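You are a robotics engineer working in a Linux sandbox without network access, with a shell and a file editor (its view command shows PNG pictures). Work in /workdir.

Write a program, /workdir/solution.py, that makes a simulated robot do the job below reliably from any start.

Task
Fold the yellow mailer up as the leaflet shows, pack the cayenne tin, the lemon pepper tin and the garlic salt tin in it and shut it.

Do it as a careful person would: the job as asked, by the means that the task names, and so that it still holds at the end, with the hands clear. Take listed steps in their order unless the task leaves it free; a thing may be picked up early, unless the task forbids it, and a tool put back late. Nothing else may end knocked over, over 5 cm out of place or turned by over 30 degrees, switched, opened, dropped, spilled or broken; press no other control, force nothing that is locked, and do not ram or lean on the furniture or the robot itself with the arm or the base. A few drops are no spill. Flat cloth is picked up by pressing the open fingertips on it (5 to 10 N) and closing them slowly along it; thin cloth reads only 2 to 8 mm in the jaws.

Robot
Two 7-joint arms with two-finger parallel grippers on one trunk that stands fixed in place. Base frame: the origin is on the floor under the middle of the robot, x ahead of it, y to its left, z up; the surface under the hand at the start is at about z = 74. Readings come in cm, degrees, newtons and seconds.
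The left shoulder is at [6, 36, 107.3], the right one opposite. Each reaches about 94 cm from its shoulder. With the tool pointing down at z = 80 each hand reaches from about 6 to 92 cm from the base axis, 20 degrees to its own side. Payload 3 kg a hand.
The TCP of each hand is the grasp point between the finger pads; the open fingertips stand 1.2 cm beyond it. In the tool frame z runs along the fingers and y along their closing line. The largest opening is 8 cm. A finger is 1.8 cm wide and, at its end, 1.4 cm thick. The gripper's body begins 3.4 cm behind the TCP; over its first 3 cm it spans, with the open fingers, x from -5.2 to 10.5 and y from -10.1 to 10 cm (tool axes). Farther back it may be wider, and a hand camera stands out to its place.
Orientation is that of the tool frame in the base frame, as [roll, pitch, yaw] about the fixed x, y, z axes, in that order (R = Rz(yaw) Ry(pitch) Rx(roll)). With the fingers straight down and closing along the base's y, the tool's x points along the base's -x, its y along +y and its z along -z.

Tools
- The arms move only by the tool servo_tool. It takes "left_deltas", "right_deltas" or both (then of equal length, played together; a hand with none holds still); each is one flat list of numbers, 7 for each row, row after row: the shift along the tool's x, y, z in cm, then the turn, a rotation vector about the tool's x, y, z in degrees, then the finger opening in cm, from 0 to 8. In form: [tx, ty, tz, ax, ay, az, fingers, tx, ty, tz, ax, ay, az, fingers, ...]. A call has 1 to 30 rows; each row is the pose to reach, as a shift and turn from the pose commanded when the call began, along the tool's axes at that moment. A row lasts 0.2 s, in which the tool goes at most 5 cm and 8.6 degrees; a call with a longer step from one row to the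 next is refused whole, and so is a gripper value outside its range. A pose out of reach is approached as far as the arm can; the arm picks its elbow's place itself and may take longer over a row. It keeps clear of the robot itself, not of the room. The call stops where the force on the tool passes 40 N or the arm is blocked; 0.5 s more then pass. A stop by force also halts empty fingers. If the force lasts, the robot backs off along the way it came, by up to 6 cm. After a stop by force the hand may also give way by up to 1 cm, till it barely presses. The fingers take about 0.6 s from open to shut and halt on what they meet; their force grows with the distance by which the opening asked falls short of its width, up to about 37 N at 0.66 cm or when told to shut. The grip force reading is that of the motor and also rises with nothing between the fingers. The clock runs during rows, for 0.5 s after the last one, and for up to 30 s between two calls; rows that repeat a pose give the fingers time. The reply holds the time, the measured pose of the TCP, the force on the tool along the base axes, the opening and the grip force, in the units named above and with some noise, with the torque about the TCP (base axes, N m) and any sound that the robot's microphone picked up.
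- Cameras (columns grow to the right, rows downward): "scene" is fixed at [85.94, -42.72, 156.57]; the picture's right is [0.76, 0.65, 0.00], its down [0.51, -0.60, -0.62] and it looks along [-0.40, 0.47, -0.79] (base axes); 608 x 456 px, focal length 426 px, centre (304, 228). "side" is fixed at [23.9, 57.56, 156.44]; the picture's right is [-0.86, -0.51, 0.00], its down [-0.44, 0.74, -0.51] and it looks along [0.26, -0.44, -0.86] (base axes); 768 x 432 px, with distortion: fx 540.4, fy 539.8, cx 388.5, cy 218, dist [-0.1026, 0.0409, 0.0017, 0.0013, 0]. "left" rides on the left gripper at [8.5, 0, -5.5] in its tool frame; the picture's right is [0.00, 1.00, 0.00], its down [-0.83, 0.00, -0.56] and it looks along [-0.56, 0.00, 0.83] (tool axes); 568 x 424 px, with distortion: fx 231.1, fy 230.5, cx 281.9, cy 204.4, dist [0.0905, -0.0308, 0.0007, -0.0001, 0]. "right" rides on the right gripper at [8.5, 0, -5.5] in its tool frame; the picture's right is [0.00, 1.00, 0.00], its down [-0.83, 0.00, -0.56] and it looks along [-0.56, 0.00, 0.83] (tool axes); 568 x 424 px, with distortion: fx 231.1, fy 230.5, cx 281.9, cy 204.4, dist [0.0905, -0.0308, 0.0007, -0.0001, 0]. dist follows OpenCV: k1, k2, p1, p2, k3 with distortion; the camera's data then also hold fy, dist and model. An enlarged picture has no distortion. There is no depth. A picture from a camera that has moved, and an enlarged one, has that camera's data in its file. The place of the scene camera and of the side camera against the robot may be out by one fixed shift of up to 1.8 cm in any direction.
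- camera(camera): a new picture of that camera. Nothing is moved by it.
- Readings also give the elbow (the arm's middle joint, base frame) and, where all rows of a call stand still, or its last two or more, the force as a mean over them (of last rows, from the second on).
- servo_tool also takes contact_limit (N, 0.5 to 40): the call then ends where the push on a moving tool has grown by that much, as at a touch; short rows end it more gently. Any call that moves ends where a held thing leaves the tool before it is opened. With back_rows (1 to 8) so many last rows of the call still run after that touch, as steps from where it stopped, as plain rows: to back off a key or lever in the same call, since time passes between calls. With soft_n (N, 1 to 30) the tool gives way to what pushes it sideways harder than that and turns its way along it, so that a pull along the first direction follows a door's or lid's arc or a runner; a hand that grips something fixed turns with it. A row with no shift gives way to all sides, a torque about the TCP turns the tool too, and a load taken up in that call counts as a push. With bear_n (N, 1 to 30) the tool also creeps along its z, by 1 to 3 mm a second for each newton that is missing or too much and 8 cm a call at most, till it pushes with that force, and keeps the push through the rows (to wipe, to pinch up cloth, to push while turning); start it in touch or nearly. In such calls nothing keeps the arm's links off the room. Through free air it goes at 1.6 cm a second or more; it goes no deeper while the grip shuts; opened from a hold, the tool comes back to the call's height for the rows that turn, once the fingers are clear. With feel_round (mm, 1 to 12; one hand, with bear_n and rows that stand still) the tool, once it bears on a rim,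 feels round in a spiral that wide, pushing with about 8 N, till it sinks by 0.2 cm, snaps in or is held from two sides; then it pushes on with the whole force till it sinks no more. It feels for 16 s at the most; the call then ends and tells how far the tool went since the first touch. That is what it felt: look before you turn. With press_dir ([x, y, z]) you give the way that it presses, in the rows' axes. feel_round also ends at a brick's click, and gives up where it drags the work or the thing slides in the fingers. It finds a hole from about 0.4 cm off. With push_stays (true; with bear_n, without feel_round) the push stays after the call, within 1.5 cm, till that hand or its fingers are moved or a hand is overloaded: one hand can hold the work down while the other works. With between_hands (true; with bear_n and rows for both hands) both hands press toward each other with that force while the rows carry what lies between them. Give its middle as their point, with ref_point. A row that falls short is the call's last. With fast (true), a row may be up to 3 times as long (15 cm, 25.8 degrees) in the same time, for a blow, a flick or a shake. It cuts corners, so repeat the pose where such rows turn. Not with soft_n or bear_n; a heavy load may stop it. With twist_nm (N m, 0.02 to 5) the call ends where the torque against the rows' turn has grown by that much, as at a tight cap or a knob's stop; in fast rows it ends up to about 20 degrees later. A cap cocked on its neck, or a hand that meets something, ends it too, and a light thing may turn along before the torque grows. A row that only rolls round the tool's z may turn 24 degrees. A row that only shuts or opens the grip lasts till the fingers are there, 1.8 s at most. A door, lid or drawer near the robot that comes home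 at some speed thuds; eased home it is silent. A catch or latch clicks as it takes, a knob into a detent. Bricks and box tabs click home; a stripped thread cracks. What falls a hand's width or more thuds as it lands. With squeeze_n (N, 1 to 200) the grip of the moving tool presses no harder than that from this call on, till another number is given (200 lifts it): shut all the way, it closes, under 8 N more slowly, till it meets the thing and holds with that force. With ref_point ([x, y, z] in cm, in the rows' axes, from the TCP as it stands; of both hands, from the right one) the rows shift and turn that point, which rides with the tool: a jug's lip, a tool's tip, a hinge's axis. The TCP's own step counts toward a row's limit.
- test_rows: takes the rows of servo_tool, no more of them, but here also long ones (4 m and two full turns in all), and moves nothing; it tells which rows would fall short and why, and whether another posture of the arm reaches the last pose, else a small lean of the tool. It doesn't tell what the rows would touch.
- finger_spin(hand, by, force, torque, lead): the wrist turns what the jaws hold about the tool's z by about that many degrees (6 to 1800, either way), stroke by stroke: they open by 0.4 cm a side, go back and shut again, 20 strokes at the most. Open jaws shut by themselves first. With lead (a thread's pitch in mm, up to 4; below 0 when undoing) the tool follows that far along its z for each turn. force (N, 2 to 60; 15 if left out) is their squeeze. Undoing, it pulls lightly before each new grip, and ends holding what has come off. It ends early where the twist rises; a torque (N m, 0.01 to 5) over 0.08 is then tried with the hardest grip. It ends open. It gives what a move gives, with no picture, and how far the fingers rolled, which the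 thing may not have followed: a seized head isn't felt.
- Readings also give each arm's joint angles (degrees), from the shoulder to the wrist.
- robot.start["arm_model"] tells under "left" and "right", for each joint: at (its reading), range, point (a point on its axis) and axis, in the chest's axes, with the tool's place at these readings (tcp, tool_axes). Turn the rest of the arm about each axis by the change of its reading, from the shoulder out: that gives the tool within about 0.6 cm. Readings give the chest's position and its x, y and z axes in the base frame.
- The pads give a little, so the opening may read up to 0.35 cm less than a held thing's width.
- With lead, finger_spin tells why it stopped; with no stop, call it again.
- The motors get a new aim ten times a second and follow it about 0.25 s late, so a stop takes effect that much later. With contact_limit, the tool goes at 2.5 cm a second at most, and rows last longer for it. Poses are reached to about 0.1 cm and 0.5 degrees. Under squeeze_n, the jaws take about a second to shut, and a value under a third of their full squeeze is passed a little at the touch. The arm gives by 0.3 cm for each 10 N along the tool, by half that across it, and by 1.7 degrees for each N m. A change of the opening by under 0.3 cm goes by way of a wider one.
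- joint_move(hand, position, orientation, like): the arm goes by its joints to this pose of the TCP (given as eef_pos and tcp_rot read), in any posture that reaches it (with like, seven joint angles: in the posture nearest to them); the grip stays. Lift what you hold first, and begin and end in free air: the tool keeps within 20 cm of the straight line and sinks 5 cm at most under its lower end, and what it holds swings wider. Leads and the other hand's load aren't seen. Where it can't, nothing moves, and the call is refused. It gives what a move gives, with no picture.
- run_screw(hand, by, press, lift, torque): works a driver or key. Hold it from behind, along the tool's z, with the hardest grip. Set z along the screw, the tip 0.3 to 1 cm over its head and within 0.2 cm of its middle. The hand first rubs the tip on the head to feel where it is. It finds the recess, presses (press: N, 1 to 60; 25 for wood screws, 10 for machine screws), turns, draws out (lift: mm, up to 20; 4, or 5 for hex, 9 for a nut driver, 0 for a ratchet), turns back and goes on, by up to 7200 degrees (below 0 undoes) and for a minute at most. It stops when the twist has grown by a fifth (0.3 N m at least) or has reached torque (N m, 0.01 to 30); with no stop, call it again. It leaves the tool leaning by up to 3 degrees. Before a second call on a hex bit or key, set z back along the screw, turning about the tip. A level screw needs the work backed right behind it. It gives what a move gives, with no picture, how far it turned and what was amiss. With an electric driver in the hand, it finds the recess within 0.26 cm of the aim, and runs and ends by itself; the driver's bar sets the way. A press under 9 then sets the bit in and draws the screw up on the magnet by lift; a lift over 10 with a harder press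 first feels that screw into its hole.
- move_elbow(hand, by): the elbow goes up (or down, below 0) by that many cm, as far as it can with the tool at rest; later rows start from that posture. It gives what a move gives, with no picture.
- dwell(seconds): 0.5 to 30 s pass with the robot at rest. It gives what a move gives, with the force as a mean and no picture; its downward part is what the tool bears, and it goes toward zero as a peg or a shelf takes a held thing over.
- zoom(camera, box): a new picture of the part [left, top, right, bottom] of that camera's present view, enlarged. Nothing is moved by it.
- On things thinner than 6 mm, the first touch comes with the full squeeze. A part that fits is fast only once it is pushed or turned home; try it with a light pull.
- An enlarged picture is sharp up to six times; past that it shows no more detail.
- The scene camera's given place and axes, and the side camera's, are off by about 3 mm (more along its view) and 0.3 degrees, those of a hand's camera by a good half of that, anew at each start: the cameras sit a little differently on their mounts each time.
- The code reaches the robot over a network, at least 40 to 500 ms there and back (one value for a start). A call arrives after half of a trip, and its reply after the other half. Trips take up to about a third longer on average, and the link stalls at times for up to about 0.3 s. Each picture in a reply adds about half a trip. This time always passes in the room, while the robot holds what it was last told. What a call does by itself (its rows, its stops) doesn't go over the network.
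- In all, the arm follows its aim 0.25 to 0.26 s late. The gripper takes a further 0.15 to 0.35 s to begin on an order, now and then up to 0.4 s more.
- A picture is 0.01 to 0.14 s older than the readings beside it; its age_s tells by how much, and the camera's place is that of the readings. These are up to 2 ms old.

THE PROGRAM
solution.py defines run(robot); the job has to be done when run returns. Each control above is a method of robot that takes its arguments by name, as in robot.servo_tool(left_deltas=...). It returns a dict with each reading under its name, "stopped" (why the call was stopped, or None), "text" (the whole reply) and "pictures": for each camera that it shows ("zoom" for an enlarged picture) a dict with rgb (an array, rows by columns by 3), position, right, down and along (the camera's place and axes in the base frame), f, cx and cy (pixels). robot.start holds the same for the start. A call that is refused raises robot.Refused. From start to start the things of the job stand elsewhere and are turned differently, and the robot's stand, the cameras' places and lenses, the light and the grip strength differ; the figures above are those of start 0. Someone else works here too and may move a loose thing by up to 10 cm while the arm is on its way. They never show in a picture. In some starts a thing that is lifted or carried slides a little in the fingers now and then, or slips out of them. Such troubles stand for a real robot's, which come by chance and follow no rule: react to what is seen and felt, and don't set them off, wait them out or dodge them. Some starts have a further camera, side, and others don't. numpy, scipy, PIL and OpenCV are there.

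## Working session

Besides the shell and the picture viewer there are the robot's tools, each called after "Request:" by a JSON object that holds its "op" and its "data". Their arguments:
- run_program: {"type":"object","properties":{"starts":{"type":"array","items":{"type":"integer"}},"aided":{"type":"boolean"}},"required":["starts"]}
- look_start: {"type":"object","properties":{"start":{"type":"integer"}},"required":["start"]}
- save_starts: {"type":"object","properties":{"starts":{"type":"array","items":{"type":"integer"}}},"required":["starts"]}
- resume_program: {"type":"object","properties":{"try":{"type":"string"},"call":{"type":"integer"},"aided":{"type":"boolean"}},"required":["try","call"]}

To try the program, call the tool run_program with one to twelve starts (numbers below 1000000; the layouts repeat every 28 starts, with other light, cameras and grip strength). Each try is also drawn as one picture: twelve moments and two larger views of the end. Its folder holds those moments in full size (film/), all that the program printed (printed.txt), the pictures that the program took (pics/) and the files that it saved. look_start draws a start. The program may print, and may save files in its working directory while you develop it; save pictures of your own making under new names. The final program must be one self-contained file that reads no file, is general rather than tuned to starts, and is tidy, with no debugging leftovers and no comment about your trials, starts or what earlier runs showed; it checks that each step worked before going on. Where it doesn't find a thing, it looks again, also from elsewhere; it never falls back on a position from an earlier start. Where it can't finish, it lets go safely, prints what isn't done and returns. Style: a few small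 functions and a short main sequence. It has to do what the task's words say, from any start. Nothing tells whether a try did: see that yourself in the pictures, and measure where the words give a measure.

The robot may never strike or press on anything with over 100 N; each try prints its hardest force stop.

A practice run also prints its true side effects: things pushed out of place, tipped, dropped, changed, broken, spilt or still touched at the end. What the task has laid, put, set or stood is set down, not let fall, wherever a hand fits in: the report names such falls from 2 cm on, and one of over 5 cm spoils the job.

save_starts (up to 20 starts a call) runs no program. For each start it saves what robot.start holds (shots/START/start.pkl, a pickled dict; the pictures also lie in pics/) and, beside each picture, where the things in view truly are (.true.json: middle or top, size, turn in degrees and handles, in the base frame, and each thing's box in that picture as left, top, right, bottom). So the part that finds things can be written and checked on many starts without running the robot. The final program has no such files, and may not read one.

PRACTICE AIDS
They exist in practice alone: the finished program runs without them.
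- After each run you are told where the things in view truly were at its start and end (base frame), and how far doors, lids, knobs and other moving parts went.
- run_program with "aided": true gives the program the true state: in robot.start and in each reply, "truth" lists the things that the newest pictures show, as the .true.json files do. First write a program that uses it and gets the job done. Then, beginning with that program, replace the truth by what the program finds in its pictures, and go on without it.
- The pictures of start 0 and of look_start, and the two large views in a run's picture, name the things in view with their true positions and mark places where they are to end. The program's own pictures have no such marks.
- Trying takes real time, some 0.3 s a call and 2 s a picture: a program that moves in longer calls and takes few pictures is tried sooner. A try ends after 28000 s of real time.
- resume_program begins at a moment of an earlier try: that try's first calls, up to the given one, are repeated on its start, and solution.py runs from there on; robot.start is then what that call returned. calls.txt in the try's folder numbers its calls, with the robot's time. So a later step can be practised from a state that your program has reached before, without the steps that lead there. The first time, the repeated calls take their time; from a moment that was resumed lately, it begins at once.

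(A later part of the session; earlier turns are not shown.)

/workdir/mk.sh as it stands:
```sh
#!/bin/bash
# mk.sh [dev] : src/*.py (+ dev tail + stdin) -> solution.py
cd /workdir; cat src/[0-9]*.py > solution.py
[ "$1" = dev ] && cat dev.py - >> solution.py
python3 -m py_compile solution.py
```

```bash
cd /workdir; cat src/4_flat.py src/5_fold.py
```

```text
# ---------------------------------------------------------------- the flat blank

def look(arm, model):
    """Find the mailer with this hand's camera, from higher up if need be."""
    rig = arm.rig
    for rise in (0, 6, 8):
        if rise:
            arm.shift(rise * Z)
        pose = locate(arm.view(), model, rig.pose)
        if pose is not None:
            moved, rig.pose = apart(pose, rig.pose), pose
            return moved
    raise Failed('the mailer is not to be seen')


def overlook(rig):
    """Hold both hands high, and find the flat blank anywhere in front of them."""
    for x, y in ((42, 22), (40, 10), (48, 32)):
        rig.move({rig.left: [to((x, y, 37), hand(180), 8)], rig.right: [to((44, -24, 30), hand(180), 8)]},
                 frame=ROOM)
        view = rig.left.view()
        pose = locate(view, BLANK, vec(52, 18, 0), reach=24, turn=180, least=15)
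        if pose is not None:
            rig.pose = pose
            return view
    raise Failed('the flat mailer is not to be seen')


class Site:
    """What is round the mailer, and from that the places to work at."""

    def __init__(self, rig):
        view = overlook(rig)
        x, y = np.meshgrid(np.arange(15.0, 95), np.arange(-45.0, 60))
        table = placed(ROOM, np.stack([x, y, 0 * x], -1))
        off_table = view.for_colour('wood').at(table)[y[:, 0] > 0].mean(0) < -0.3
        self.edge = x[0][off_table & (x[0] < rig.pose[0] - 5)].max(initial=25)
        foot = search(view.for_colour('pale'), LEAFLET, vec(rig.pose[0] + 24, 22, 0), 18, 24, 1)
        leaflet = placed(foot, LEAFLET[:, 0])
        teal = np.max([v.at(table + 0.8 * Z) for v in (view.for_colour('teal'), rig.right.view('teal'))], 0)
        board = table[(cv2.blur(teal, (2, 2)) > 0.7) & (x > self.edge) & (y < rig.pose[1])]
        self.things = np.concatenate([leaflet, board])
        self.far = leaflet[(leaflet[:, 1] > 8) & (leaflet[:, 1] < 40), 0].min(initial=foot[0])
        self.side = max(22, board[:, 1].max(initial=-9) + 23)
        ahead = min(max(self.edge + 12, 50), self.far - 26)
        self.lid_left = vec(ahead, self.side - max(ahead - 42, 0) / 4, -18)

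    def lid_away(self, y):
        return vec(max(min(50, self.far - 19), self.edge + 9), self.side + y, -90)


def notch_tip(pose, notch, play):
    """Where the shut fingertips sit in a notch of the blank's outline, `play` off its two edges."""
    point, normals = notch[0], notch[1:]
    axes = turned(Z, -pose[2]) @ hand(180)
    offsets = [np.abs(normal @ axes[:2, :2]) @ [0.9, 1.4] + play for normal in normals]
    return placed(pose, (*point + np.linalg.solve(normals, offsets), 0)) - TABLE * Z


def notches_free(site, pose, notches):
    tips = {side: notch_tip(pose, notch, 0.5) for side, notch in zip(NAME, notches)}
    return tips[LEFT][1] > tips[RIGHT][1] + 16 and all(
        31 < np.hypot(*(tip - SHOULDER[side])[:2]) < 78.5 and tip[0] > site.edge - 5
        and np.hypot(*(site.things - tip).T[:2]).min() > 3.5 for side, tip in tips.items())


def way_to(pose, goal):
    """Poses that first slide the blank to where it can turn freely, then turn it there."""
    pivot = 4 * Y
    start, end = placed(pose, pivot), placed(goal, pivot)
    change = wrap(goal[2] - pose[2])
    slide = [(place, pose[2]) for place in np.linspace(start, end, 2 + int(np.linalg.norm(end - start) / 2))]
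    spin = [(end, pose[2] + part) for part in np.linspace(0, change, 2 + int(abs(change) / 6))[1:]]
    return [vec(*(place - turned(Z, yaw) @ pivot)[:2], yaw) for place, yaw in slide + spin]


def slide_blank(rig, site):
    """Set a fingertip of each hand in opposite notches, and lead the blank as far as they can."""
    way = way_to(rig.pose, site.lid_left)
    free = lambda pair: next((i for i, p in enumerate(way) if not notches_free(site, p, pair)), len(way))
    pair = max(NOTCH_PAIRS, key=free)
    way = way[:free(pair)]
    if len(way) < 2:
        raise Failed('there is no room to take hold of the flat mailer')

    def go(stations, **options):
        return rig.move({arm: [to(notch_tip(pose, notch, play) + height * Z, hand(180), 0)
                               for pose, play, height in stations]
                         for arm, notch in zip(rig.arms.values(), pair)}, frame=ROOM, **options)

    go([(way[0], 0.9, 16), (way[0], 0.9, 1.5)])
    if go([(way[0], 0.9, 0.17)], step=0.2, hold=1, contact_limit=6):
        go([(pose, 0.25, 0.17) for pose in way] + [(way[-1], 0.5, 0.17)], step=0.6, contact_limit=12)
    rig.move({arm: [to(arm.tip + 10 * Z)] for arm in rig.arms.values()})


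def bring_lid_left(rig, site):
    for slides in range(14):
        off, slack = rig.pose - site.lid_left, max(slides / 3, 1)
        if np.hypot(*off[:2]) < 1.8 * min(slack, 2) and abs(off[2]) < 7 * min(slack, 2):
            return
        slide_blank(rig, site)
        overlook(rig)
    raise Failed('the flat mailer would not go to its place')


def calibrate(rig):
    """Look at the flat blank from three sides with both hands, and work out how the cameras sit."""
    sightings = []
    for left, right in ((to((-6, 14, 22), hand(190)), to((-4, -13, 19), hand(190))),
                        (to((2, 17, 19), hand(30)), to((2, -12, 22), hand(-10))),
                        (to((0, 24, 17), hand(90)), to((-1, -7, 15), hand(-93, 10)))):
        rig.move({rig.left: [left], rig.right: [right]})
        for k, arm in enumerate(rig.arms.values()):
            view = arm.view()
            pose = locate(view, BLANK, rig.pose)
            if pose is None or apart(pose, rig.pose) > 1.5:
                return False
            sightings.append((k, view, match(view, BLANK, pose, 0.4)))

    def errors(unknowns):
        for k, view, _ in sightings:
            view.fix = unknowns[3:].reshape(2, 6)[k]
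        return np.concatenate([misses(view, unknowns[:3], *matches) for _, view, matches in sightings]
                              + [0.5 * unknowns[3:]])

    best = least_squares(errors, np.r_[rig.pose, np.zeros(12)], loss='soft_l1', f_scale=0.1).x
    rig.pose, rig.left.fix, rig.right.fix = np.split(best, [3, 9])
    return True


# ---------------------------------------------------------------- holding the mailer

def wall_grip(side, rock=0, lean=90, wall=None):
    """The grip on the front wall, with the mailer rocked back on its back crease by `rock`."""
    crease = BACK_CREASE + 10.3 * ray(-Y, rock) + 6.5 * side * X
    return to(crease + 3.7 * ray(-Y, lean if wall is None else wall),
              tilted(hand(90 - 90 * side, 24), -90, 90 - lean))


def hem_grip(side):
    return to(vec(9.48 * side, -2, 3.8), hand(-90, 25))


def perch(arm):
    """Wait beside the mailer, with a view of its front and of this side."""
    arm.go(to((15 * arm.side, -8, 17), hand(-90 + 55 * arm.side), 8))


def pinch(arm, grip, opening, approach=7):
    """Come in along the fingers and shut them; tell whether there is card between them."""
    tip, axes, _ = grip
    arm.go(to(tip - approach * axes[:, 2], axes, opening))
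    return arm.go(to(tip), step=2) and 0.12 < arm.grip(0) < 1.4


def let_go(arm):
    arm.go(to(arm.aimed[0] + 0.05 * Z, opening=3), hold=3)
    arm.back_out(7)


def take_hold(arm, grip, model):
    """Take the mailer in this grip and press it to the table; the other hand lets go of it."""
    other = arm.rig.arms[-arm.side]
    for _ in range(3):
        if pinch(arm, grip, 3.5):
            if other.push:
                let_go(other)
                perch(other)
            arm.press(8)
            return
        let_go(arm)
        perch(arm)
        look(arm, model)
    raise Failed('the mailer could not be taken hold of')


def carry(holder, goal):
    """Slide the held mailer over the table to the pose `goal`."""
    rig = holder.rig
    tip, axes = holder.aimed
    change = vec(*(goal - rig.pose)[:2], wrap(goal[2] - rig.pose[2]))
    poses = [rig.pose + share * change for share in np.linspace(0, 1, 3 + int(abs(change[2]) / 6))]
    holder.go(*[to(placed(pose, tip) + (0.1 - TABLE) * Z, turned(Z, pose[2]) @ axes) for pose in poses],
              frame=ROOM, step=2)
    rig.pose = goal
    holder.press(8)


def bring(holder, goal, grip, model):
    """Carry the mailer to `goal` and see that it is there, still held as it should be."""
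    other = holder.rig.arms[-holder.side]
    for _ in range(4):
        carry(holder, goal)
        perch(other)
        look(other, model)
        if holder.width < 0.12 or np.linalg.norm(holder.tip - grip[0]) > 1.2:
            let_go(holder)
            look(other, model)
            take_hold(holder, grip, model)
        if apart(holder.rig.pose, goal) < 2:
            return
    raise Failed('the mailer would not come along')


# ---------------------------------------------------------------- back and front walls

def poke(crease, outward, angle, radius, lean):
    """The fingertips against the outside of a panel that stands at this angle."""
    normal, axes = ray(outward, angle - 90), hand(heading(outward), lean)
    return to(crease + radius * ray(outward, angle) + 0.14 * normal + corner(axes, normal), axes)


def prop(crease, outward, angle, radius, lean, depth):
    """The fingers' side under a panel's free edge, with their tips `depth` past that edge."""
    axes = hand(heading(outward), lean)
    edge = crease + radius * ray(outward, angle) + 0.14 * ray(outward, angle - 90)
    return to(edge + 0.9 * axes[:, 0] + depth * axes[:, 2], axes)


def pin_blank(rig):
    """Press the blank's floor down with the right hand; tell whether it lay where it was seen."""
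    rig.move({rig.left: [to((0, 27.8, 12), hand(90), 4)], rig.right: [to((-1, -2, 12), hand(-93, 24), 6)]})
    if look(rig.left, BLANK) > 1:
        return False
    rig.right.go(to((-1, -2, 1.3)))
    rig.right.press(13)
    return look(rig.left, BLANK) < 1


def curl_lid(arm):
    """Lift the tuck flap's edge by friction, so that it keeps a gap for a finger."""
    def rim(angle):
        radius = 21.15 - 0.015 * angle - 0.0016 * max(angle - 16, 0) ** 2
        return radius * ray(Y, angle) + 0.14 * ray(Y, angle - 90)

    arm.go(to((0, 27.8, 0.8)))
    arm.go(to((0, 27.5, 0.03)), step=0.2)
    for _ in range(12):
        arm.shift(-0.07 * Y, hold=1)
        if arm.force[1] > 5:
            break
    start = arm.aimed[0] - rim(0)
    arm.go(*[to(start + rim(angle)) for angle in np.linspace(0, 31, 9)[1:]], hold=8)
    arm.go(to(arm.aimed[0] + 2.5 * Y), to((0, 28.5, 5), hand(90, 20)), to((0, 28.5, 0.6)),
           to((0, 27.1, 0.6)), step=2)


def crease_back(arm):
    """Raise the lid from under its edge, then bend the back wall well past upright."""
    def under_lid(wall, lid, radius, lean):
        return poke(BACK_CREASE + 5.91 * ray(Y, wall), Y, wall + lid, radius, lean)

    arm.go(*[prop(BACK_CREASE, Y, angle, 21.35, lean, depth) for angle, lean, depth in (
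        (7, 27, 1.4), (10, 35, 2), (15, 42, 2.3), (22, 48, 2.3), (30, 50, 2.3), (45, 50, 2.3))],
           *[under_lid(wall, 28, 12.5, 50) for wall in (35, 55, 80)], under_lid(72, 24, 8, 45),
           to((0, 12, 7)), to((0, 11, 4.2), hand(90, 42)), step=1.5)
    arm.go(*[poke(BACK_CREASE, Y, *place) for place in (
        (72, 5.2, 42), (90, 5.4, 44), (105, 5.3, 44), (122, 5.1, 42), (138, 4.7, 38), (149, 4.4, 35))], step=0.7)
    for _ in range(8):
        if heading((arm.tip - BACK_CREASE)[1:]) > 142.3 or np.linalg.norm(arm.force) > 22:
            break
        arm.shift(-0.2 * ray(Y, 70), hold=1)
    arm.rig.dwell(6)
    resisted = np.linalg.norm(arm.force) > 2.5
    arm.go(*[poke(BACK_CREASE, Y, angle, 4.6, lean) for angle, lean in (
        (140, 35), (130, 38), (110, 43), (90, 43), (70, 42))],
           to((0, 20, 6)), to((0, 24, 24), hand(90, 10), 0), step=2)
    return resisted


def fold_back_wall(rig, site):
    for _ in range(5):
        bring_lid_left(rig, site)
        done = calibrate(rig) and pin_blank(rig)
        if done:
            curl_lid(rig.left)
            done = crease_back(rig.left)
        rig.right.go(to(rig.right.tip + Z), to((-1, -14, 12), hand(-93, 15)), step=2)
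        if done:
            return
        overlook(rig)
    raise Failed('the back wall would not fold')


def fold_front_wall(rig):
    """Rock the mailer back by its lid, take the raised front wall and bend it down on its crease."""
    left, right = rig.left, rig.right

    def lid(angle, radius, lean):
        return to(BACK_CREASE + radius * ray(Y, angle), tilted(hand(180), 90, lean))

    for _ in range(4):
        look(right, BACK_UP)
        tip, axes, _ = lid(62, 18.6, 40)
        left.go(to(tip - 7 * axes[:, 2], axes, 8))
        if look(right, BACK_UP) > 1:
            continue
        left.go(to(tip), to(opening=3.5), hold=2)
        left.go(lid(52, 18.6, 42), lid(40, 18.6, 44), lid(26, 18.8, 44), lid(12, 19.3, 42), step=1)
        held = pinch(right, wall_grip(RIGHT, 38, 58, wall=38), 8, approach=8)
        if not held:
            let_go(right)
            right.go(to((-1, -14, 12), hand(-93, 15)))
        left.go(to(opening=8), to(left.aimed[0] + [0, 4, 4]), to((0, 30, 22), hand(180)))
        if held:
            right.go(*[wall_grip(RIGHT, rock, lean) for rock, lean in (
                (32, 58), (22, 62), (12, 68), (4, 75), (0, 82), (0, 90), (0, 98))], step=0.7, turn=3, hold=8)
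            right.go(wall_grip(RIGHT), turn=2)
            return
    raise Failed('the front wall would not fold')


# ---------------------------------------------------------------- ears and side walls

def ear_point(side, end, angle, axes):
    """The fingertips on the outside of the ear at the front (-1) or back (1) end."""
    wall, radius, height = (90, 3.3, 3.2) if end < 0 else (
        84, np.interp(angle, [50, 110], [3.9, 2.9]), np.interp(angle, [30, 90], [3.0, 2.6]))
    up, inward = ray(end * Y, wall), ray(end * Y, wall + 90)
    normal = side * sin(angle) * X - cos(angle) * inward
    point = (vec(9.5 * side, 5.15 * end, 0.14) + radius * (side * cos(angle) * X + sin(angle) * inward)
             + 0.14 * normal + corner(axes, normal))
    return point + up * (height - point[2]) / up[2]


def fold_ears(arm):
    side = arm.side
    for end, most, lean, roll, gap in ((-1, 144, 20, 0, 0.9), (1, 150, 29, 8, 1.9 if side == LEFT else 1.6)):
        axes = tilted(hand(-90 + 45 * side, lean), 90 - 45 * side, roll)
        start = ear_point(side, end, 0, axes) + end * gap * Y
        beside = start + 4 * side * X
        arm.go(to(beside + 8 * Z * (end < 0), axes, 0), to(beside), to(start))
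        arm.go(*[to(ear_point(side, end, angle, axes)) for angle in np.linspace(0, most, 16)], step=1, hold=2)
        arm.go(*[to(ear_point(side, end, angle, axes)) for angle in range(most, 60, -20)],
               to((17 * side, 0, 3.2)), step=1)


def stand_back_wall(arm):
    """Press on the folded back ear's slanted corner, which draws the back wall upright."""
    def over(wall):
        return BACK_CREASE + vec(10.2 * arm.side, -0.9, 0) + 4.75 * ray(Y, wall) + 3.55 * ray(Y, wall + 90)

    arm.go(to((17 * arm.side, 1, 8)), to(over(68) + 1.2 * Z, hand(-90), 0))
    arm.go(*[to(over(wall)) for wall in (76, 82, 89)], step=0.3, hold=2)
    arm.shift(vec(0, -0.7, 2), step=1)


def raise_side(arm):
    """Tip the mailer so that a finger gets under this side wall, push it up, and see that it rose."""
    rig, outward = arm.rig, arm.side * X
    holder, crease = rig.arms[-arm.side], vec(9.82 * arm.side, -2, 0.14)
    tip, axes = holder.aimed

    def tipped(angle):
        roll = turned(Y, -arm.side * angle)
        return to(roll @ (tip + 14.3 * outward) - 14.3 * outward + 0.2 * Z, roll @ axes)

    arm.go(to(vec(0, -2.5, 8) + 27 * outward, hand(heading(outward), 32), 0))
    rig.move({holder: [tipped(13)], arm: [to(vec(0, -2, 5.2) + 26 * outward)]}, turn=3)
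    arm.shift(-5 * outward, step=1)
    rig.move({holder: [tipped(0)], arm: [prop(crease, outward, 36, 12.25, 35, 2)]}, turn=2)
    holder.press(9)
    arm.go(prop(crease, outward, 45, 12.2, 48, 2.2),
           *[poke(crease, outward, angle, 11, 45) for angle in (45, 55, 68)], step=1)
    return arm.view().at(placed(rig.pose, on_side(arm.side, grid((14.5, 17), (-4, 4), 0.3)))).mean() < 0.3


def roll_hem(arm):
    """Open the fingers astride the raised wall, and roll its inner half over the ears."""
    outward = arm.side * X

    def astride(point, normal, lean, opening, share=1):
        axes = tilted(hand(heading(outward) - 90 * share * arm.side), heading(outward), lean)
        across = ray(outward, -lean)
        offset = (opening / 2 + 0.7 + 0.7 * np.clip(4 * across @ normal, -1, 1)) * across
        return to(point + (offset if opening else corner(axes, normal)), axes, opening)

    def on_inner(angle):
        normal = ray(outward, angle)
        return (vec(0, -1, 6.06) + 9.82 * outward + 0.68 * ray(outward, 90 + angle / 2)
                + 4.1 * ray(outward, 90 + angle) + 0.14 * normal), normal

    def pinched(angle):
        point, normal = on_inner(angle)
        lean = 0.28 * (180 - angle)
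        return astride(point, normal, lean, (10 - point @ outward) / cos(lean))

    normal = ray(outward, -20)
    point = vec(0, -1, 0.14) + 9.82 * outward + 10.8 * ray(outward, 70) + 0.14 * normal
    arm.go(*[astride(point, normal, lean, 0, share) for share, lean in ((0.33, 40), (0.66, 35), (1, 30))])
    arm.go(*[astride(point, normal, 30, opening) for opening in (1.5, 3, 4.5, 6)], step=0.4)
    arm.go(*[astride(*on_inner(angle), lean, opening) for angle, lean, opening in (
        (-10, 30, 6), (0, 30, 6), (20, 30, 6), (40, 30, 6), (60, 30, 5.6), (75, 28, 5.6), (90, 25, 5.6))], step=1)
    arm.go(*[pinched(angle) for angle in (105, 120, 135, 148)], step=0.4)


def over_hem(arm, u, z, opening=None):
    return to((u * arm.side, -1, z), hand(-90), opening)


def sink_hem(arm):
    """Bear on the rolled wall with the palm, and work the fingers till it has sunk over the ears."""
    arm.go(over_hem(arm, 8.45, 2.3, 3.1), step=0.3, hold=2)
    arm.go(to(), hold=10, bear_n=25)
    for _ in range(9):
        if arm.tip[2] < 1.62:
            break
        arm.go(*[to(opening=opening) for opening in 4 * (4.5, 4.5, 4.5, 3.1, 3.1, 3.1)], bear_n=25)
    arm.go(over_hem(arm, 8.5, 2.2, 3.1))
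    arm.resync(1, loaded=True)


def latch_hem(arm):
    """Pinch the rolled wall and press its tab into the slot; start over if it jams or does not click."""
    clicks = arm.rig.clicks
    for _ in range(6):
        with suppress(Failed):
            sink_hem(arm)
            arm.go(over_hem(arm, 9.1, 2.25, 1.9), over_hem(arm, 9.5, 2.35, 0), step=0.2, hold=4, squeeze_n=200)
            arm.go(to(), hold=3, squeeze_n=10)
            arm.go(to(), hold=24, bear_n=25)
            arm.go(over_hem(arm, 9.5, 2.1))
        latched = arm.width < 1.2 and arm.rig.clicks > clicks
        arm.grip(2.5, squeeze_n=200)
        if latched:
            arm.go(over_hem(arm, 9.5, 9), step=1)
            return
    raise Failed(f'the {arm.name} inner wall did not latch')


def fold_side(arm, model):
    for _ in range(3):
        fold_ears(arm)
        if arm.side == LEFT:
            stand_back_wall(arm)
        if raise_side(arm):
            roll_hem(arm)
            latch_hem(arm)
            return
        arm.back_out(6)
        perch(arm)
        look(arm, model)
    raise Failed(f'the {arm.name} side wall would not rise')


# ---------------------------------------------------------------- the lid's flaps

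def on_lid(back, u, along, off):
    """A point `along` the open lid and `off` its inside, with the lid `back` from upright."""
    return BACK_CREASE + 5.91 * ray(Y, 84) + u * X + along * ray(Y, 90 - back) + off * ray(Y, 180 - back)


def fold_wing(arm, back, pushed):
    """Sweep the wing over onto the lid, press it there till the lid leans far back, and see that it stays up."""
    def at(u, along, off, back=back):
        return to(on_lid(back, u * arm.side, along, off), hand(-90 + 70 * arm.side, 40), 0)

    flat = [[on_lid(back, u * arm.side, along, 0) for u in (11, 12, 13) for along in (3.5, 4.5, 5.5)]]
    for _ in range(3):
        arm.go(at(19, 5, 2), at(17.5, 4.2, -2), at(14.2, 4.2, -2))
        arm.go(at(13.5, 4.2, 1), at(12.3, 4.3, 3.5), at(10, 4.5, 5), at(7.5, 4.5, 4.4), at(6, 4.5, 2.2),
               at(5.5, 4.5, 1.3), step=0.8)
        arm.go(at(5.5, 4.5, 1.3, pushed), step=0.4, hold=2)
        arm.go(at(6, 4.5, 2.6, pushed - 6), at(7.5, 4.5, 4.4, 50), at(12, 5, 5, 45), at(17, 6, 5), step=1.2)
        arm.go(to((15 * arm.side, 6, 21), hand(-90 + 55 * arm.side)))
        if arm.view().at(placed(arm.rig.pose, flat)).mean() < 0.3:
            return
    raise Failed(f'the {arm.name} wing would not fold')


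def fold_tuck(arm):
    def at(back, tuck):
        return to(on_lid(back, 4.5 * arm.side, 9.96 + 2.4 * cos(tuck), 2.4 * sin(tuck)),
                  tilted(hand(90 - 90 * arm.side), 90, back - tuck))

    arm.go(to((16 * arm.side, 8, 24)))
    for back in (42, 32, 52):
        if pinch(arm, to(at(back, 0)[0], at(back, 25)[1]), 7, approach=5):
            arm.go(at(50, 45), at(58, 70), at(62, 95), step=0.8, turn=5, hold=3)
            arm.go(at(54, 72), at(45, 55), turn=5)
            arm.grip(4)
            arm.back_out(6)
            return
        let_go(arm)
    raise Failed('the tuck flap could not be taken hold of')


def fetch_box(rig, goal):
    """Take the box by its right wall and bring it there."""
    take_hold(rig.right, hem_grip(RIGHT), BOX)
    bring(rig.right, goal, hem_grip(RIGHT), BOX)


def fold_mailer(rig, site):
    left, right = rig.left, rig.right
    fold_back_wall(rig, site)
    fold_front_wall(rig)
    bring(right, site.lid_away(2), wall_grip(RIGHT), BOTH_UP)
    fold_side(left, BOTH_UP)
    left.go(to((-14, -5, 12)))
    take_hold(left, wall_grip(LEFT), ONE_HEM)
    bring(left, site.lid_away(7), wall_grip(LEFT), ONE_HEM)
    fold_side(right, ONE_HEM)
    fold_wing(right, 37, 60.5)
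    perch(right)
    fetch_box(rig, site.lid_away(0))
    fold_wing(left, 42, 57.5)
    fold_tuck(left)
    let_go(right)
```

```bash
cd /workdir; ./mk.sh; cp solution.py final_v2.py; wc solution.py; awk 'length>120' solution.py | wc -l; python3 -m pyflakes solution.py 2>&1 | head; grep -n "truth\|open(\|print(" solution.py
```

```text
 1284  7066 55309 solution.py
0
python3.13: No module named pyflakes
1267:            print(f'The {arm.name} hand could not be drawn back: {error}.')
1281:        print('The mailer is folded, packed and shut.')
1283:        print(f'Stopped: {error}. Not done: {", ".join(undone)}.')
```

Request:
{"op": "run_program", "data": {"starts": [140,141,142,143,144,145,146,147,148,149,150,151]}}

```text
start 140: the program ran to its end; ended at 666 s after 334 calls; force stops 1, the hardest at 40 N; side effects: none; picture: runs/106_start140/film.png
truly, at the start (base frame, cm): yellow mailer middle [40.9, 18.7, 74.1], turned -118.0 degrees; cayenne tin middle [62.7, -19.7, 75.6], turned 156.0 degrees; yellow mailer inside top [41.3, 18.5, 74.3], turned -118.0 degrees; lemon pepper tin middle [58.8, -27.3, 75.6], turned 151.0 degrees; garlic salt tin middle [54.9, -34.8, 75.6], turned 157.0 degrees; yellow mailer back wall middle [48.1, 15.0, 74.1], turned to -0.0 degrees (shut 90.0, open 0.0); yellow mailer lid middle [55.1, 11.3, 74.1], turned to -0.0 degrees (shut 90.0, open 0.0); yellow mailer left back ear middle [53.4, 25.4, 74.1], turned to 0.0 degrees (shut 90.0, open 0.0); yellow mailer left lid wing middle [60.2, 20.9, 74.1], turned to 0.0 degrees (shut 90.0, open 0.0); yellow mailer left outer wall middle [46.9, 30.1, 74.1], turned to -0.0 degrees (shut 90.0, open 0.0); yellow mailer tuck flap middle [61.8, 7.7,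 74.1], turned to -0.0 degrees (shut 90.0, open 0.0); yellow mailer right back ear middle [42.5, 4.6, 74.1], turned to 0.0 degrees (shut 90.0, open 0.0); yellow mailer right lid wing middle [50.1, 1.7, 74.1], turned to 0.0 degrees (shut 90.0, open 0.0); yellow mailer left wall top middle [48.4, 33.0, 74.1], turned to -0.0 degrees (shut 90.0, open 0.0); yellow mailer front wall middle [33.8, 22.5, 74.1], turned to 0.0 degrees (shut 90.0, open 0.0); yellow mailer right outer wall middle [34.9, 7.4, 74.1], turned to -0.0 degrees (shut 90.0, open 0.0)
truly, at the end (base frame, cm): yellow mailer middle [49.1, 22.5, 74.1], turned -89.0 degrees; cayenne tin middle [49.5, 17.1, 75.1], turned -179.0 degrees; yellow mailer inside top [49.5, 22.5, 74.3], turned -89.0 degrees; lemon pepper tin middle [49.5, 27.5, 75.1], turned -179.0 degrees; garlic salt tin middle [49.6, 22.5, 75.1], turned -180.0 degrees; yellow mailer right wall top middle [49.1, 13.0, 80.0], turned to 92.3 degrees (shut 90.0, open 0.0); yellow mailer left wall top middle [49.0, 32.0, 80.1], turned to 86.0 degrees (shut 90.0, open 0.0); yellow mailer right front ear middle [46.0, 12.9, 77.2], turned to 89.4 degrees (shut 90.0, open 0.0); yellow mailer right outer wall middle [49.2, 12.6, 77.1], turned to 89.5 degrees (shut 90.0, open 0.0); yellow mailer left front ear middle [45.8, 32.0, 77.2], turned to 89.4 degrees (shut 90.0, open 0.0); yellow mailer right lid wing middle [49.2, 13.9, 77.7], turned to 92.6 degrees (shut 90.0, open 0.0); yellow mailer right inner wall middle [49.1, 13.3, 77.2], turned to 87.0 degrees (shut 90.0, open 0.0); yellow mailer left outer wall middle [49.0, 32.3, 77.1], turned to 89.5 degrees (shut 90.0, open 0.0); yellow mailer right back ear middle [52.0, 13.0, 76.9], turned to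 89.4 degrees (shut 90.0, open 0.0); yellow mailer left inner wall middle [49.0, 31.6, 77.2], turned to 93.3 degrees (shut 90.0, open 0.0); yellow mailer left lid wing middle [49.1, 31.1, 77.7], turned to 92.9 degrees (shut 90.0, open 0.0)
truly, parts that move: yellow mailer back wall turns from 90 (shut) to 0 (open) degrees: -0 at the start, -0 to 143.1 on the way, 91.3 at the end; yellow mailer lid turns from 90 (shut) to 0 (open) degrees: -0 at the start, -56.7 to 91.4 on the way, 91.3 at the end; yellow mailer left back ear turns from 90 (shut) to 0 (open) degrees: 0 at the start, -18.6 to 143.9 on the way, 89.5 at the end; yellow mailer left lid wing turns from 90 (shut) to 0 (open) degrees: 0 at the start, -0.2 to 171.6 on the way, 92.9 at the end; yellow mailer left outer wall turns from 90 (shut) to 0 (open) degrees: -0 at the start, -0 to 90.4 on the way, 89.5 at the end; yellow mailer tuck flap turns from 90 (shut) to 0 (open) degrees: -0 at the start, -0.2 to 115.7 on the way, 88.2 at the end; yellow mailer right back ear turns from 90 (shut) to 0 (open) degrees: 0 at the start, -18.6 to 145.5 on the way, 89.4 at the end; yellow mailer right lid wing turns from 90 (shut) to 0 (open) degrees: 0 at the start, 0 to 172 on the way, 92.6 at the end
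The mailer is folded, packed and shut.

start 141: the program ran to its end; ended at 641 s after 345 calls; force stops 0; side effects: none; picture: runs/106_start141/film.png
truly, at the start (base frame, cm): yellow mailer middle [50.5, 23.8, 74.1], turned -121.0 degrees; cayenne tin middle [75.1, -13.7, 75.6], turned 105.0 degrees; yellow mailer inside top [50.8, 23.6, 74.3], turned -121.0 degrees; lemon pepper tin middle [66.8, -15.5, 75.6], turned 100.0 degrees; garlic salt tin middle [58.5, -17.3, 75.6], turned 106.0 degrees; small teal board middle [66.8, -15.5, 74.4], turned 102.0 degrees; yellow mailer left outer wall middle [57.1, 34.8, 74.1], turned to -0.0 degrees (shut 90.0, open 0.0); yellow mailer left wall top middle [58.8, 37.6, 74.1], turned to -0.0 degrees (shut 90.0, open 0.0); yellow mailer left back ear middle [63.4, 29.8, 74.1], turned to 0.0 degrees (shut 90.0, open 0.0); yellow mailer left inner wall middle [60.4, 40.3, 74.1], turned to -0.0 degrees (shut 90.0, open 0.0); yellow mailer left front ear middle [49.7, 37.9, 74.1], turned to -0.0 degrees (shut 90.0, open 0.0); yellow mailer back wall middle [57.5, 19.6, 74.1], turned to -0.0 degrees (shut 90.0, open 0.0); yellow mailer left lid wing middle [69.9, 24.8, 74.1], turned to 0.0 degrees (shut 90.0, open 0.0); yellow mailer front wall middle [43.6, 27.9, 74.1], turned to 0.0 degrees (shut 90.0, open 0.0); yellow mailer right lid wing middle [58.7, 6.2, 74.1], turned to 0.0 degrees (shut 90.0, open 0.0); yellow mailer lid middle [64.3, 15.5, 74.1], turned to -0.0 degrees (shut 90.0, open 0.0)
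truly, at the end (base frame, cm): yellow mailer middle [50.1, 22.2, 74.1], turned -88.0 degrees; cayenne tin middle [50.8, 17.3, 75.1], turned 1.0 degrees; yellow mailer inside top [50.5, 22.2, 74.3], turned -88.0 degrees; lemon pepper tin middle [50.6, 27.0, 75.1], turned 2.0 degrees; garlic salt tin middle [50.7, 22.2, 76.8], turned 2.0 degrees; yellow mailer right wall top middle [50.4, 12.7, 80.0], turned to 92.6 degrees (shut 90.0, open 0.0); yellow mailer left wall top middle [49.8, 31.7, 80.1], turned to 86.6 degrees (shut 90.0, open 0.0); yellow mailer right front ear middle [47.2, 12.6, 77.2], turned to 89.5 degrees (shut 90.0, open 0.0); yellow mailer right outer wall middle [50.4, 12.4, 77.1], turned to 89.5 degrees (shut 90.0, open 0.0); yellow mailer left front ear middle [46.6, 31.6, 77.2], turned to 89.4 degrees (shut 90.0, open 0.0); yellow mailer right lid wing middle [50.5, 13.5, 77.7], turned to 89.0 degrees (shut 90.0, open 0.0); yellow mailer right inner wall middle [50.4, 13.1, 77.2], turned to 86.7 degrees (shut 90.0, open 0.0); yellow mailer left outer wall middle [49.7, 32.0, 77.1], turned to 89.5 degrees (shut 90.0, open 0.0); yellow mailer right back ear middle [53.2, 12.8, 76.9], turned to 89.4 degrees (shut 90.0, open 0.0); yellow mailer left inner wall middle [49.8, 31.3, 77.2], turned to 92.7 degrees (shut 90.0, open 0.0); yellow mailer left lid wing middle [49.9, 30.8, 77.7], turned to 91.4 degrees (shut 90.0, open 0.0)
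truly, parts that move: yellow mailer left outer wall turns from 90 (shut) to 0 (open) degrees: -0 at the start, -0 to 90.4 on the way, 89.5 at the end; yellow mailer left wall top turns from 90 (shut) to 0 (open) degrees: -0 at the start, -0 to 89.3 on the way, 86.6 at the end; yellow mailer left back ear turns from 90 (shut) to 0 (open) degrees: 0 at the start, -21.9 to 143.7 on the way, 89.5 at the end; yellow mailer left inner wall turns from 90 (shut) to 0 (open) degrees: -0 at the start, -0 to 109.7 on the way, 92.7 at the end; yellow mailer left front ear turns from 90 (shut) to 0 (open) degrees: -0 at the start, -0 to 169.4 on the way, 89.4 at the end; yellow mailer back wall turns from 90 (shut) to 0 (open) degrees: -0 at the start, -0 to 144.3 on the way, 91.3 at the end; yellow mailer left lid wing turns from 90 (shut) to 0 (open) degrees: 0 at the start, -1.5 to 169.6 on the way, 91.4 at the end; yellow mailer front wall turns from 90 (shut) to 0 (open) degrees: 0 at the start, 0 to 97.3 on the way, 84.4 at the end
The mailer is folded, packed and shut.

start 142: the program ran to its end; ended at 665 s after 329 calls; force stops 1, the hardest at 40 N; side effects: none; picture: runs/106_start142/film.png
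truly, at the start (base frame, cm): yellow mailer middle [58.0, 17.5, 74.1], turned -17.0 degrees; cayenne tin middle [67.7, -23.8, 75.6], turned 36.0 degrees; yellow mailer inside top [58.1, 17.9, 74.3], turned -17.0 degrees; lemon pepper tin middle [63.0, -16.7, 75.6], turned 31.0 degrees; garlic salt tin middle [58.3, -9.5, 75.6], turned 37.0 degrees; yellow mailer left outer wall middle [45.7, 21.2, 74.1], turned to -0.0 degrees (shut 90.0, open 0.0); yellow mailer left wall top middle [42.6, 22.2, 74.1], turned to -0.0 degrees (shut 90.0, open 0.0); yellow mailer left back ear middle [49.1, 28.5, 74.1], turned to 0.0 degrees (shut 90.0, open 0.0); yellow mailer left inner wall middle [39.5, 23.1, 74.1], turned to -0.0 degrees (shut 90.0, open 0.0); yellow mailer left front ear middle [44.4, 13.3, 74.1], turned to -0.0 degrees (shut 90.0, open 0.0); yellow mailer left lid wing middle [52.3, 36.0, 74.1], turned to 0.0 degrees (shut 90.0, open 0.0); yellow mailer back wall middle [60.3, 25.3, 74.1], turned to -0.0 degrees (shut 90.0, open 0.0); yellow mailer front wall middle [55.6, 9.8, 74.1], turned to 0.0 degrees (shut 90.0, open 0.0); small teal board middle [63.0, -16.7, 74.4], turned 33.0 degrees; yellow mailer lid middle [62.6, 32.8, 74.1], turned to -0.0 degrees (shut 90.0, open 0.0); yellow mailer tuck flap middle [64.9, 40.1, 74.1], turned to -0.0 degrees (shut 90.0, open 0.0)
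truly, at the end (base frame, cm): yellow mailer middle [50.1, 21.4, 74.1], turned -88.0 degrees; cayenne tin middle [50.7, 16.2, 75.1], turned 0.0 degrees; lemon pepper tin middle [50.5, 26.5, 75.1], turned 2.0 degrees; garlic salt tin middle [50.9, 21.4, 75.1], turned 0.0 degrees; yellow mailer right wall top middle [50.4, 11.9, 80.0], turned to 93.3 degrees (shut 90.0, open 0.0); yellow mailer left wall top middle [49.8, 30.9, 80.1], turned to 85.2 degrees (shut 90.0, open 0.0); yellow mailer right front ear middle [47.3, 11.8, 77.2], turned to 89.4 degrees (shut 90.0, open 0.0); yellow mailer right outer wall middle [50.4, 11.6, 77.1], turned to 89.6 degrees (shut 90.0, open 0.0); yellow mailer right lid wing middle [50.5, 12.8, 77.7], turned to 92.6 degrees (shut 90.0, open 0.0); yellow mailer right inner wall middle [50.4, 12.3, 77.1], turned to 86.0 degrees (shut 90.0, open 0.0); yellow mailer left front ear middle [46.6, 30.8, 77.2], turned to 89.4 degrees (shut 90.0, open 0.0); yellow mailer right back ear middle [53.3, 12.0, 76.9], turned to 89.5 degrees (shut 90.0, open 0.0); yellow mailer left outer wall middle [49.8, 31.3, 77.1], turned to 89.5 degrees (shut 90.0, open 0.0); yellow mailer left inner wall middle [49.8, 30.6, 77.2], turned to 94.1 degrees (shut 90.0, open 0.0); yellow mailer left lid wing middle [49.9, 30.0, 77.7], turned to 93.4 degrees (shut 90.0, open 0.0); yellow mailer left back ear middle [52.6, 31.0, 76.9], turned to 89.5 degrees (shut 90.0, open 0.0)
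truly, parts that move: yellow mailer left outer wall turns from 90 (shut) to 0 (open) degrees: -0 at the start, -0 to 90.4 on the way, 89.5 at the end; yellow mailer left wall top turns from 90 (shut) to 0 (open) degrees: -0 at the start, -0 to 89.3 on the way, 85.2 at the end; yellow mailer left back ear turns from 90 (shut) to 0 (open) degrees: 0 at the start, -19.8 to 142 on the way, 89.5 at the end; yellow mailer left inner wall turns from 90 (shut) to 0 (open) degrees: -0 at the start, -0 to 111.2 on the way, 94.1 at the end; yellow mailer left front ear turns from 90 (shut) to 0 (open) degrees: -0 at the start, -0 to 172 on the way, 89.4 at the end; yellow mailer left lid wing turns from 90 (shut) to 0 (open) degrees: 0 at the start, -1.5 to 172 on the way, 93.4 at the end; yellow mailer back wall turns from 90 (shut) to 0 (open) degrees: -0 at the start, -0 to 143.5 on the way, 91.3 at the end; yellow mailer front wall turns from 90 (shut) to 0 (open) degrees: 0 at the start, 0 to 96.2 on the way, 84.6 at the end
The mailer is folded, packed and shut.

start 143: the program ran to its end; ended at 611 s after 311 calls; force stops 0; side effects: none; picture: runs/106_start143/film.png
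truly, at the start (base frame, cm): yellow mailer middle [56.6, 11.5, 74.1], turned -73.0 degrees; cayenne tin middle [50.7, -16.7, 75.6], turned -153.0 degrees; yellow mailer inside top [57.0, 11.6, 74.3], turned -73.0 degrees; lemon pepper tin middle [54.1, -24.5, 75.6], turned -158.0 degrees; garlic salt tin middle [57.5, -32.3, 75.6], turned -152.0 degrees; small teal board middle [54.1, -24.5, 74.4], turned -156.0 degrees; yellow mailer left outer wall middle [52.9, 23.8, 74.1], turned to -0.0 degrees (shut 90.0, open 0.0); yellow mailer left wall top middle [51.9, 26.9, 74.1], turned to -0.0 degrees (shut 90.0, open 0.0); yellow mailer left front ear middle [45.6, 20.4, 74.1], turned to -0.0 degrees (shut 90.0, open 0.0); yellow mailer left back ear middle [60.8, 25.1, 74.1], turned to 0.0 degrees (shut 90.0, open 0.0); yellow mailer left inner wall middle [51.0, 30.0, 74.1], turned to -0.0 degrees (shut 90.0, open 0.0); yellow mailer front wall middle [48.9, 9.2, 74.1], turned to 0.0 degrees (shut 90.0, open 0.0); yellow mailer back wall middle [64.4, 13.9, 74.1], turned to -0.0 degrees (shut 90.0, open 0.0); yellow mailer left lid wing middle [68.8, 26.6, 74.1], turned to 0.0 degrees (shut 90.0, open 0.0); yellow mailer lid middle [72.0, 16.2, 74.1], turned to -0.0 degrees (shut 90.0, open 0.0); yellow mailer right outer wall middle [60.4, -0.7, 74.1], turned to -0.0 degrees (shut 90.0, open 0.0)
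truly, at the end (base frame, cm): yellow mailer middle [50.0, 21.7, 74.1], turned -89.0 degrees; cayenne tin middle [50.5, 16.5, 75.1], turned 179.0 degrees; yellow mailer inside top [50.4, 21.7, 74.3], turned -89.0 degrees; lemon pepper tin middle [50.6, 27.0, 75.1], turned -179.0 degrees; garlic salt tin middle [50.6, 21.7, 75.1], turned -179.0 degrees; yellow mailer right wall top middle [50.2, 12.2, 80.1], turned to 87.5 degrees (shut 90.0, open 0.0); yellow mailer left wall top middle [49.8, 31.2, 80.1], turned to 82.0 degrees (shut 90.0, open 0.0); yellow mailer right front ear middle [47.0, 12.2, 77.2], turned to 89.5 degrees (shut 90.0, open 0.0); yellow mailer left front ear middle [46.6, 31.2, 77.2], turned to 89.4 degrees (shut 90.0, open 0.0); yellow mailer right outer wall middle [50.2, 11.9, 77.1], turned to 89.5 degrees (shut 90.0, open 0.0); yellow mailer right lid wing middle [50.3, 13.1, 77.7], turned to 92.9 degrees (shut 90.0, open 0.0); yellow mailer right inner wall middle [50.2, 12.6, 77.2], turned to 91.8 degrees (shut 90.0, open 0.0); yellow mailer left outer wall middle [49.8, 31.6, 77.1], turned to 89.6 degrees (shut 90.0, open 0.0); yellow mailer left inner wall middle [49.9, 30.9, 77.3], turned to 97.3 degrees (shut 90.0, open 0.0); yellow mailer right back ear middle [53.1, 12.3, 76.9], turned to 89.4 degrees (shut 90.0, open 0.0); yellow mailer left lid wing middle [49.9, 30.3, 77.7], turned to 92.9 degrees (shut 90.0, open 0.0)
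truly, parts that move: yellow mailer left outer wall turns from 90 (shut) to 0 (open) degrees: -0 at the start, -0.3 to 90.3 on the way, 89.6 at the end; yellow mailer left wall top turns from 90 (shut) to 0 (open) degrees: -0 at the start, -0 to 85 on the way, 82 at the end; yellow mailer left front ear turns from 90 (shut) to 0 (open) degrees: -0 at the start, -0 to 170 on the way, 89.4 at the end; yellow mailer left back ear turns from 90 (shut) to 0 (open) degrees: 0 at the start, -13.7 to 144.5 on the way, 89.5 at the end; yellow mailer left inner wall turns from 90 (shut) to 0 (open) degrees: -0 at the start, -0 to 111.9 on the way, 97.3 at the end; yellow mailer front wall turns from 90 (shut) to 0 (open) degrees: 0 at the start, 0 to 97.5 on the way, 83.3 at the end; yellow mailer back wall turns from 90 (shut) to 0 (open) degrees: -0 at the start, -0 to 141.4 on the way, 91.3 at the end; yellow mailer left lid wing turns from 90 (shut) to 0 (open) degrees: 0 at the start, -1.5 to 172 on the way, 92.9 at the end
The mailer is folded, packed and shut.

start 144: the program ran to its end; ended at 606 s after 315 calls; force stops 0; side effects: none; picture: runs/106_start144/film.png
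truly, at the start (base frame, cm): yellow mailer middle [49.7, 20.1, 74.1], turned -104.0 degrees; cayenne tin middle [49.2, -13.6, 75.6], turned 179.0 degrees; yellow mailer inside top [50.1, 20.0, 74.3], turned -104.0 degrees; lemon pepper tin middle [48.6, -22.1, 75.6], turned 174.0 degrees; garlic salt tin middle [48.0, -30.6, 75.6], turned -180.0 degrees; small teal board middle [48.6, -22.1, 74.4], turned 176.0 degrees; yellow mailer left outer wall middle [52.7, 32.5, 74.1], turned to -0.0 degrees (shut 90.0, open 0.0); yellow mailer left back ear middle [60.2, 29.6, 74.1], turned to 0.0 degrees (shut 90.0, open 0.0); yellow mailer back wall middle [57.6, 18.2, 74.1], turned to -0.0 degrees (shut 90.0, open 0.0); yellow mailer left wall top middle [53.5, 35.7, 74.1], turned to -0.0 degrees (shut 90.0, open 0.0); yellow mailer left front ear middle [44.7, 33.4, 74.1], turned to -0.0 degrees (shut 90.0, open 0.0); yellow mailer left inner wall middle [54.2, 38.8, 74.1], turned to -0.0 degrees (shut 90.0, open 0.0); yellow mailer front wall middle [41.8, 22.0, 74.1], turned to 0.0 degrees (shut 90.0, open 0.0); yellow mailer left lid wing middle [67.9, 26.8, 74.1], turned to 0.0 degrees (shut 90.0, open 0.0); yellow mailer lid middle [65.3, 16.3, 74.1], turned to -0.0 degrees (shut 90.0, open 0.0); yellow mailer right back ear middle [54.6, 6.8, 74.1], turned to 0.0 degrees (shut 90.0, open 0.0)
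truly, at the end (base frame, cm): yellow mailer middle [49.8, 20.9, 74.1], turned -90.0 degrees; cayenne tin middle [50.3, 15.7, 75.1], turned -180.0 degrees; yellow mailer inside top [50.2, 20.9, 74.3], turned -90.0 degrees; lemon pepper tin middle [50.4, 26.3, 75.1], turned -180.0 degrees; garlic salt tin middle [50.3, 20.8, 75.1], turned -180.0 degrees; yellow mailer right wall top middle [49.8, 11.4, 80.0], turned to 91.0 degrees (shut 90.0, open 0.0); yellow mailer left wall top middle [49.8, 30.4, 80.1], turned to 81.8 degrees (shut 90.0, open 0.0); yellow mailer right front ear middle [46.6, 11.4, 77.2], turned to 89.4 degrees (shut 90.0, open 0.0); yellow mailer right outer wall middle [49.8, 11.0, 77.1], turned to 89.5 degrees (shut 90.0, open 0.0); yellow mailer right lid wing middle [49.9, 12.2, 77.7], turned to 91.5 degrees (shut 90.0, open 0.0); yellow mailer left front ear middle [46.6, 30.4, 77.2], turned to 89.4 degrees (shut 90.0, open 0.0); yellow mailer right inner wall middle [49.8, 11.7, 77.2], turned to 88.3 degrees (shut 90.0, open 0.0); yellow mailer left outer wall middle [49.8, 30.7, 77.1], turned to 89.6 degrees (shut 90.0, open 0.0); yellow mailer right back ear middle [52.7, 11.4, 76.9], turned to 89.5 degrees (shut 90.0, open 0.0); yellow mailer left inner wall middle [49.8, 30.0, 77.3], turned to 97.4 degrees (shut 90.0, open 0.0); yellow mailer left lid wing middle [49.9, 29.5, 77.7], turned to 91.2 degrees (shut 90.0, open 0.0)
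truly, parts that move: yellow mailer left outer wall turns from 90 (shut) to 0 (open) degrees: -0 at the start, -0 to 90.4 on the way, 89.6 at the end; yellow mailer left back ear turns from 90 (shut) to 0 (open) degrees: 0 at the start, -20.4 to 143.8 on the way, 89.5 at the end; yellow mailer back wall turns from 90 (shut) to 0 (open) degrees: -0 at the start, -0 to 143.7 on the way, 91.3 at the end; yellow mailer left wall top turns from 90 (shut) to 0 (open) degrees: -0 at the start, -0 to 84.6 on the way, 81.8 at the end; yellow mailer left front ear turns from 90 (shut) to 0 (open) degrees: -0 at the start, -0 to 168.7 on the way, 89.4 at the end; yellow mailer left inner wall turns from 90 (shut) to 0 (open) degrees: -0 at the start, -0 to 110.1 on the way, 97.4 at the end; yellow mailer front wall turns from 90 (shut) to 0 (open) degrees: 0 at the start, 0 to 95.9 on the way, 83.9 at the end; yellow mailer left lid wing turns from 90 (shut) to 0 (open) degrees: 0 at the start, -1.5 to 169.2 on the way, 91.2 at the end
The mailer is folded, packed and shut.

start 145: the program ran to its end; ended at 598 s after 304 calls; force stops 0; side effects: none; picture: runs/106_start145/film.png
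truly, at the start (base frame, cm): yellow mailer middle [43.6, 19.5, 74.1], turned -26.0 degrees; cayenne tin middle [39.0, -8.6, 75.6], turned -139.0 degrees; yellow mailer inside top [43.8, 19.8, 74.3], turned -26.0 degrees; lemon pepper tin middle [44.2, -15.3, 75.6], turned -144.0 degrees; garlic salt tin middle [49.4, -22.0, 75.6], turned -138.0 degrees; yellow mailer back wall middle [47.2, 26.8, 74.1], turned to -0.0 degrees (shut 90.0, open 0.0); yellow mailer lid middle [50.7, 33.9, 74.1], turned to -0.0 degrees (shut 90.0, open 0.0); yellow mailer left back ear middle [36.6, 31.8, 74.1], turned to 0.0 degrees (shut 90.0, open 0.0); yellow mailer left lid wing middle [40.9, 38.7, 74.1], turned to 0.0 degrees (shut 90.0, open 0.0); yellow mailer right back ear middle [57.7, 21.5, 74.1], turned to 0.0 degrees (shut 90.0, open 0.0); yellow mailer right lid wing middle [60.4, 29.2, 74.1], turned to 0.0 degrees (shut 90.0, open 0.0); yellow mailer tuck flap middle [54.0, 40.7, 74.1], turned to -0.0 degrees (shut 90.0, open 0.0); yellow mailer left outer wall middle [32.1, 25.1, 74.1], turned to -0.0 degrees (shut 90.0, open 0.0); yellow mailer right outer wall middle [55.2, 13.9, 74.1], turned to -0.0 degrees (shut 90.0, open 0.0); yellow mailer front wall middle [40.1, 12.2, 74.1], turned to 0.0 degrees (shut 90.0, open 0.0); yellow mailer left wall top middle [29.2, 26.5, 74.1], turned to -0.0 degrees (shut 90.0, open 0.0)
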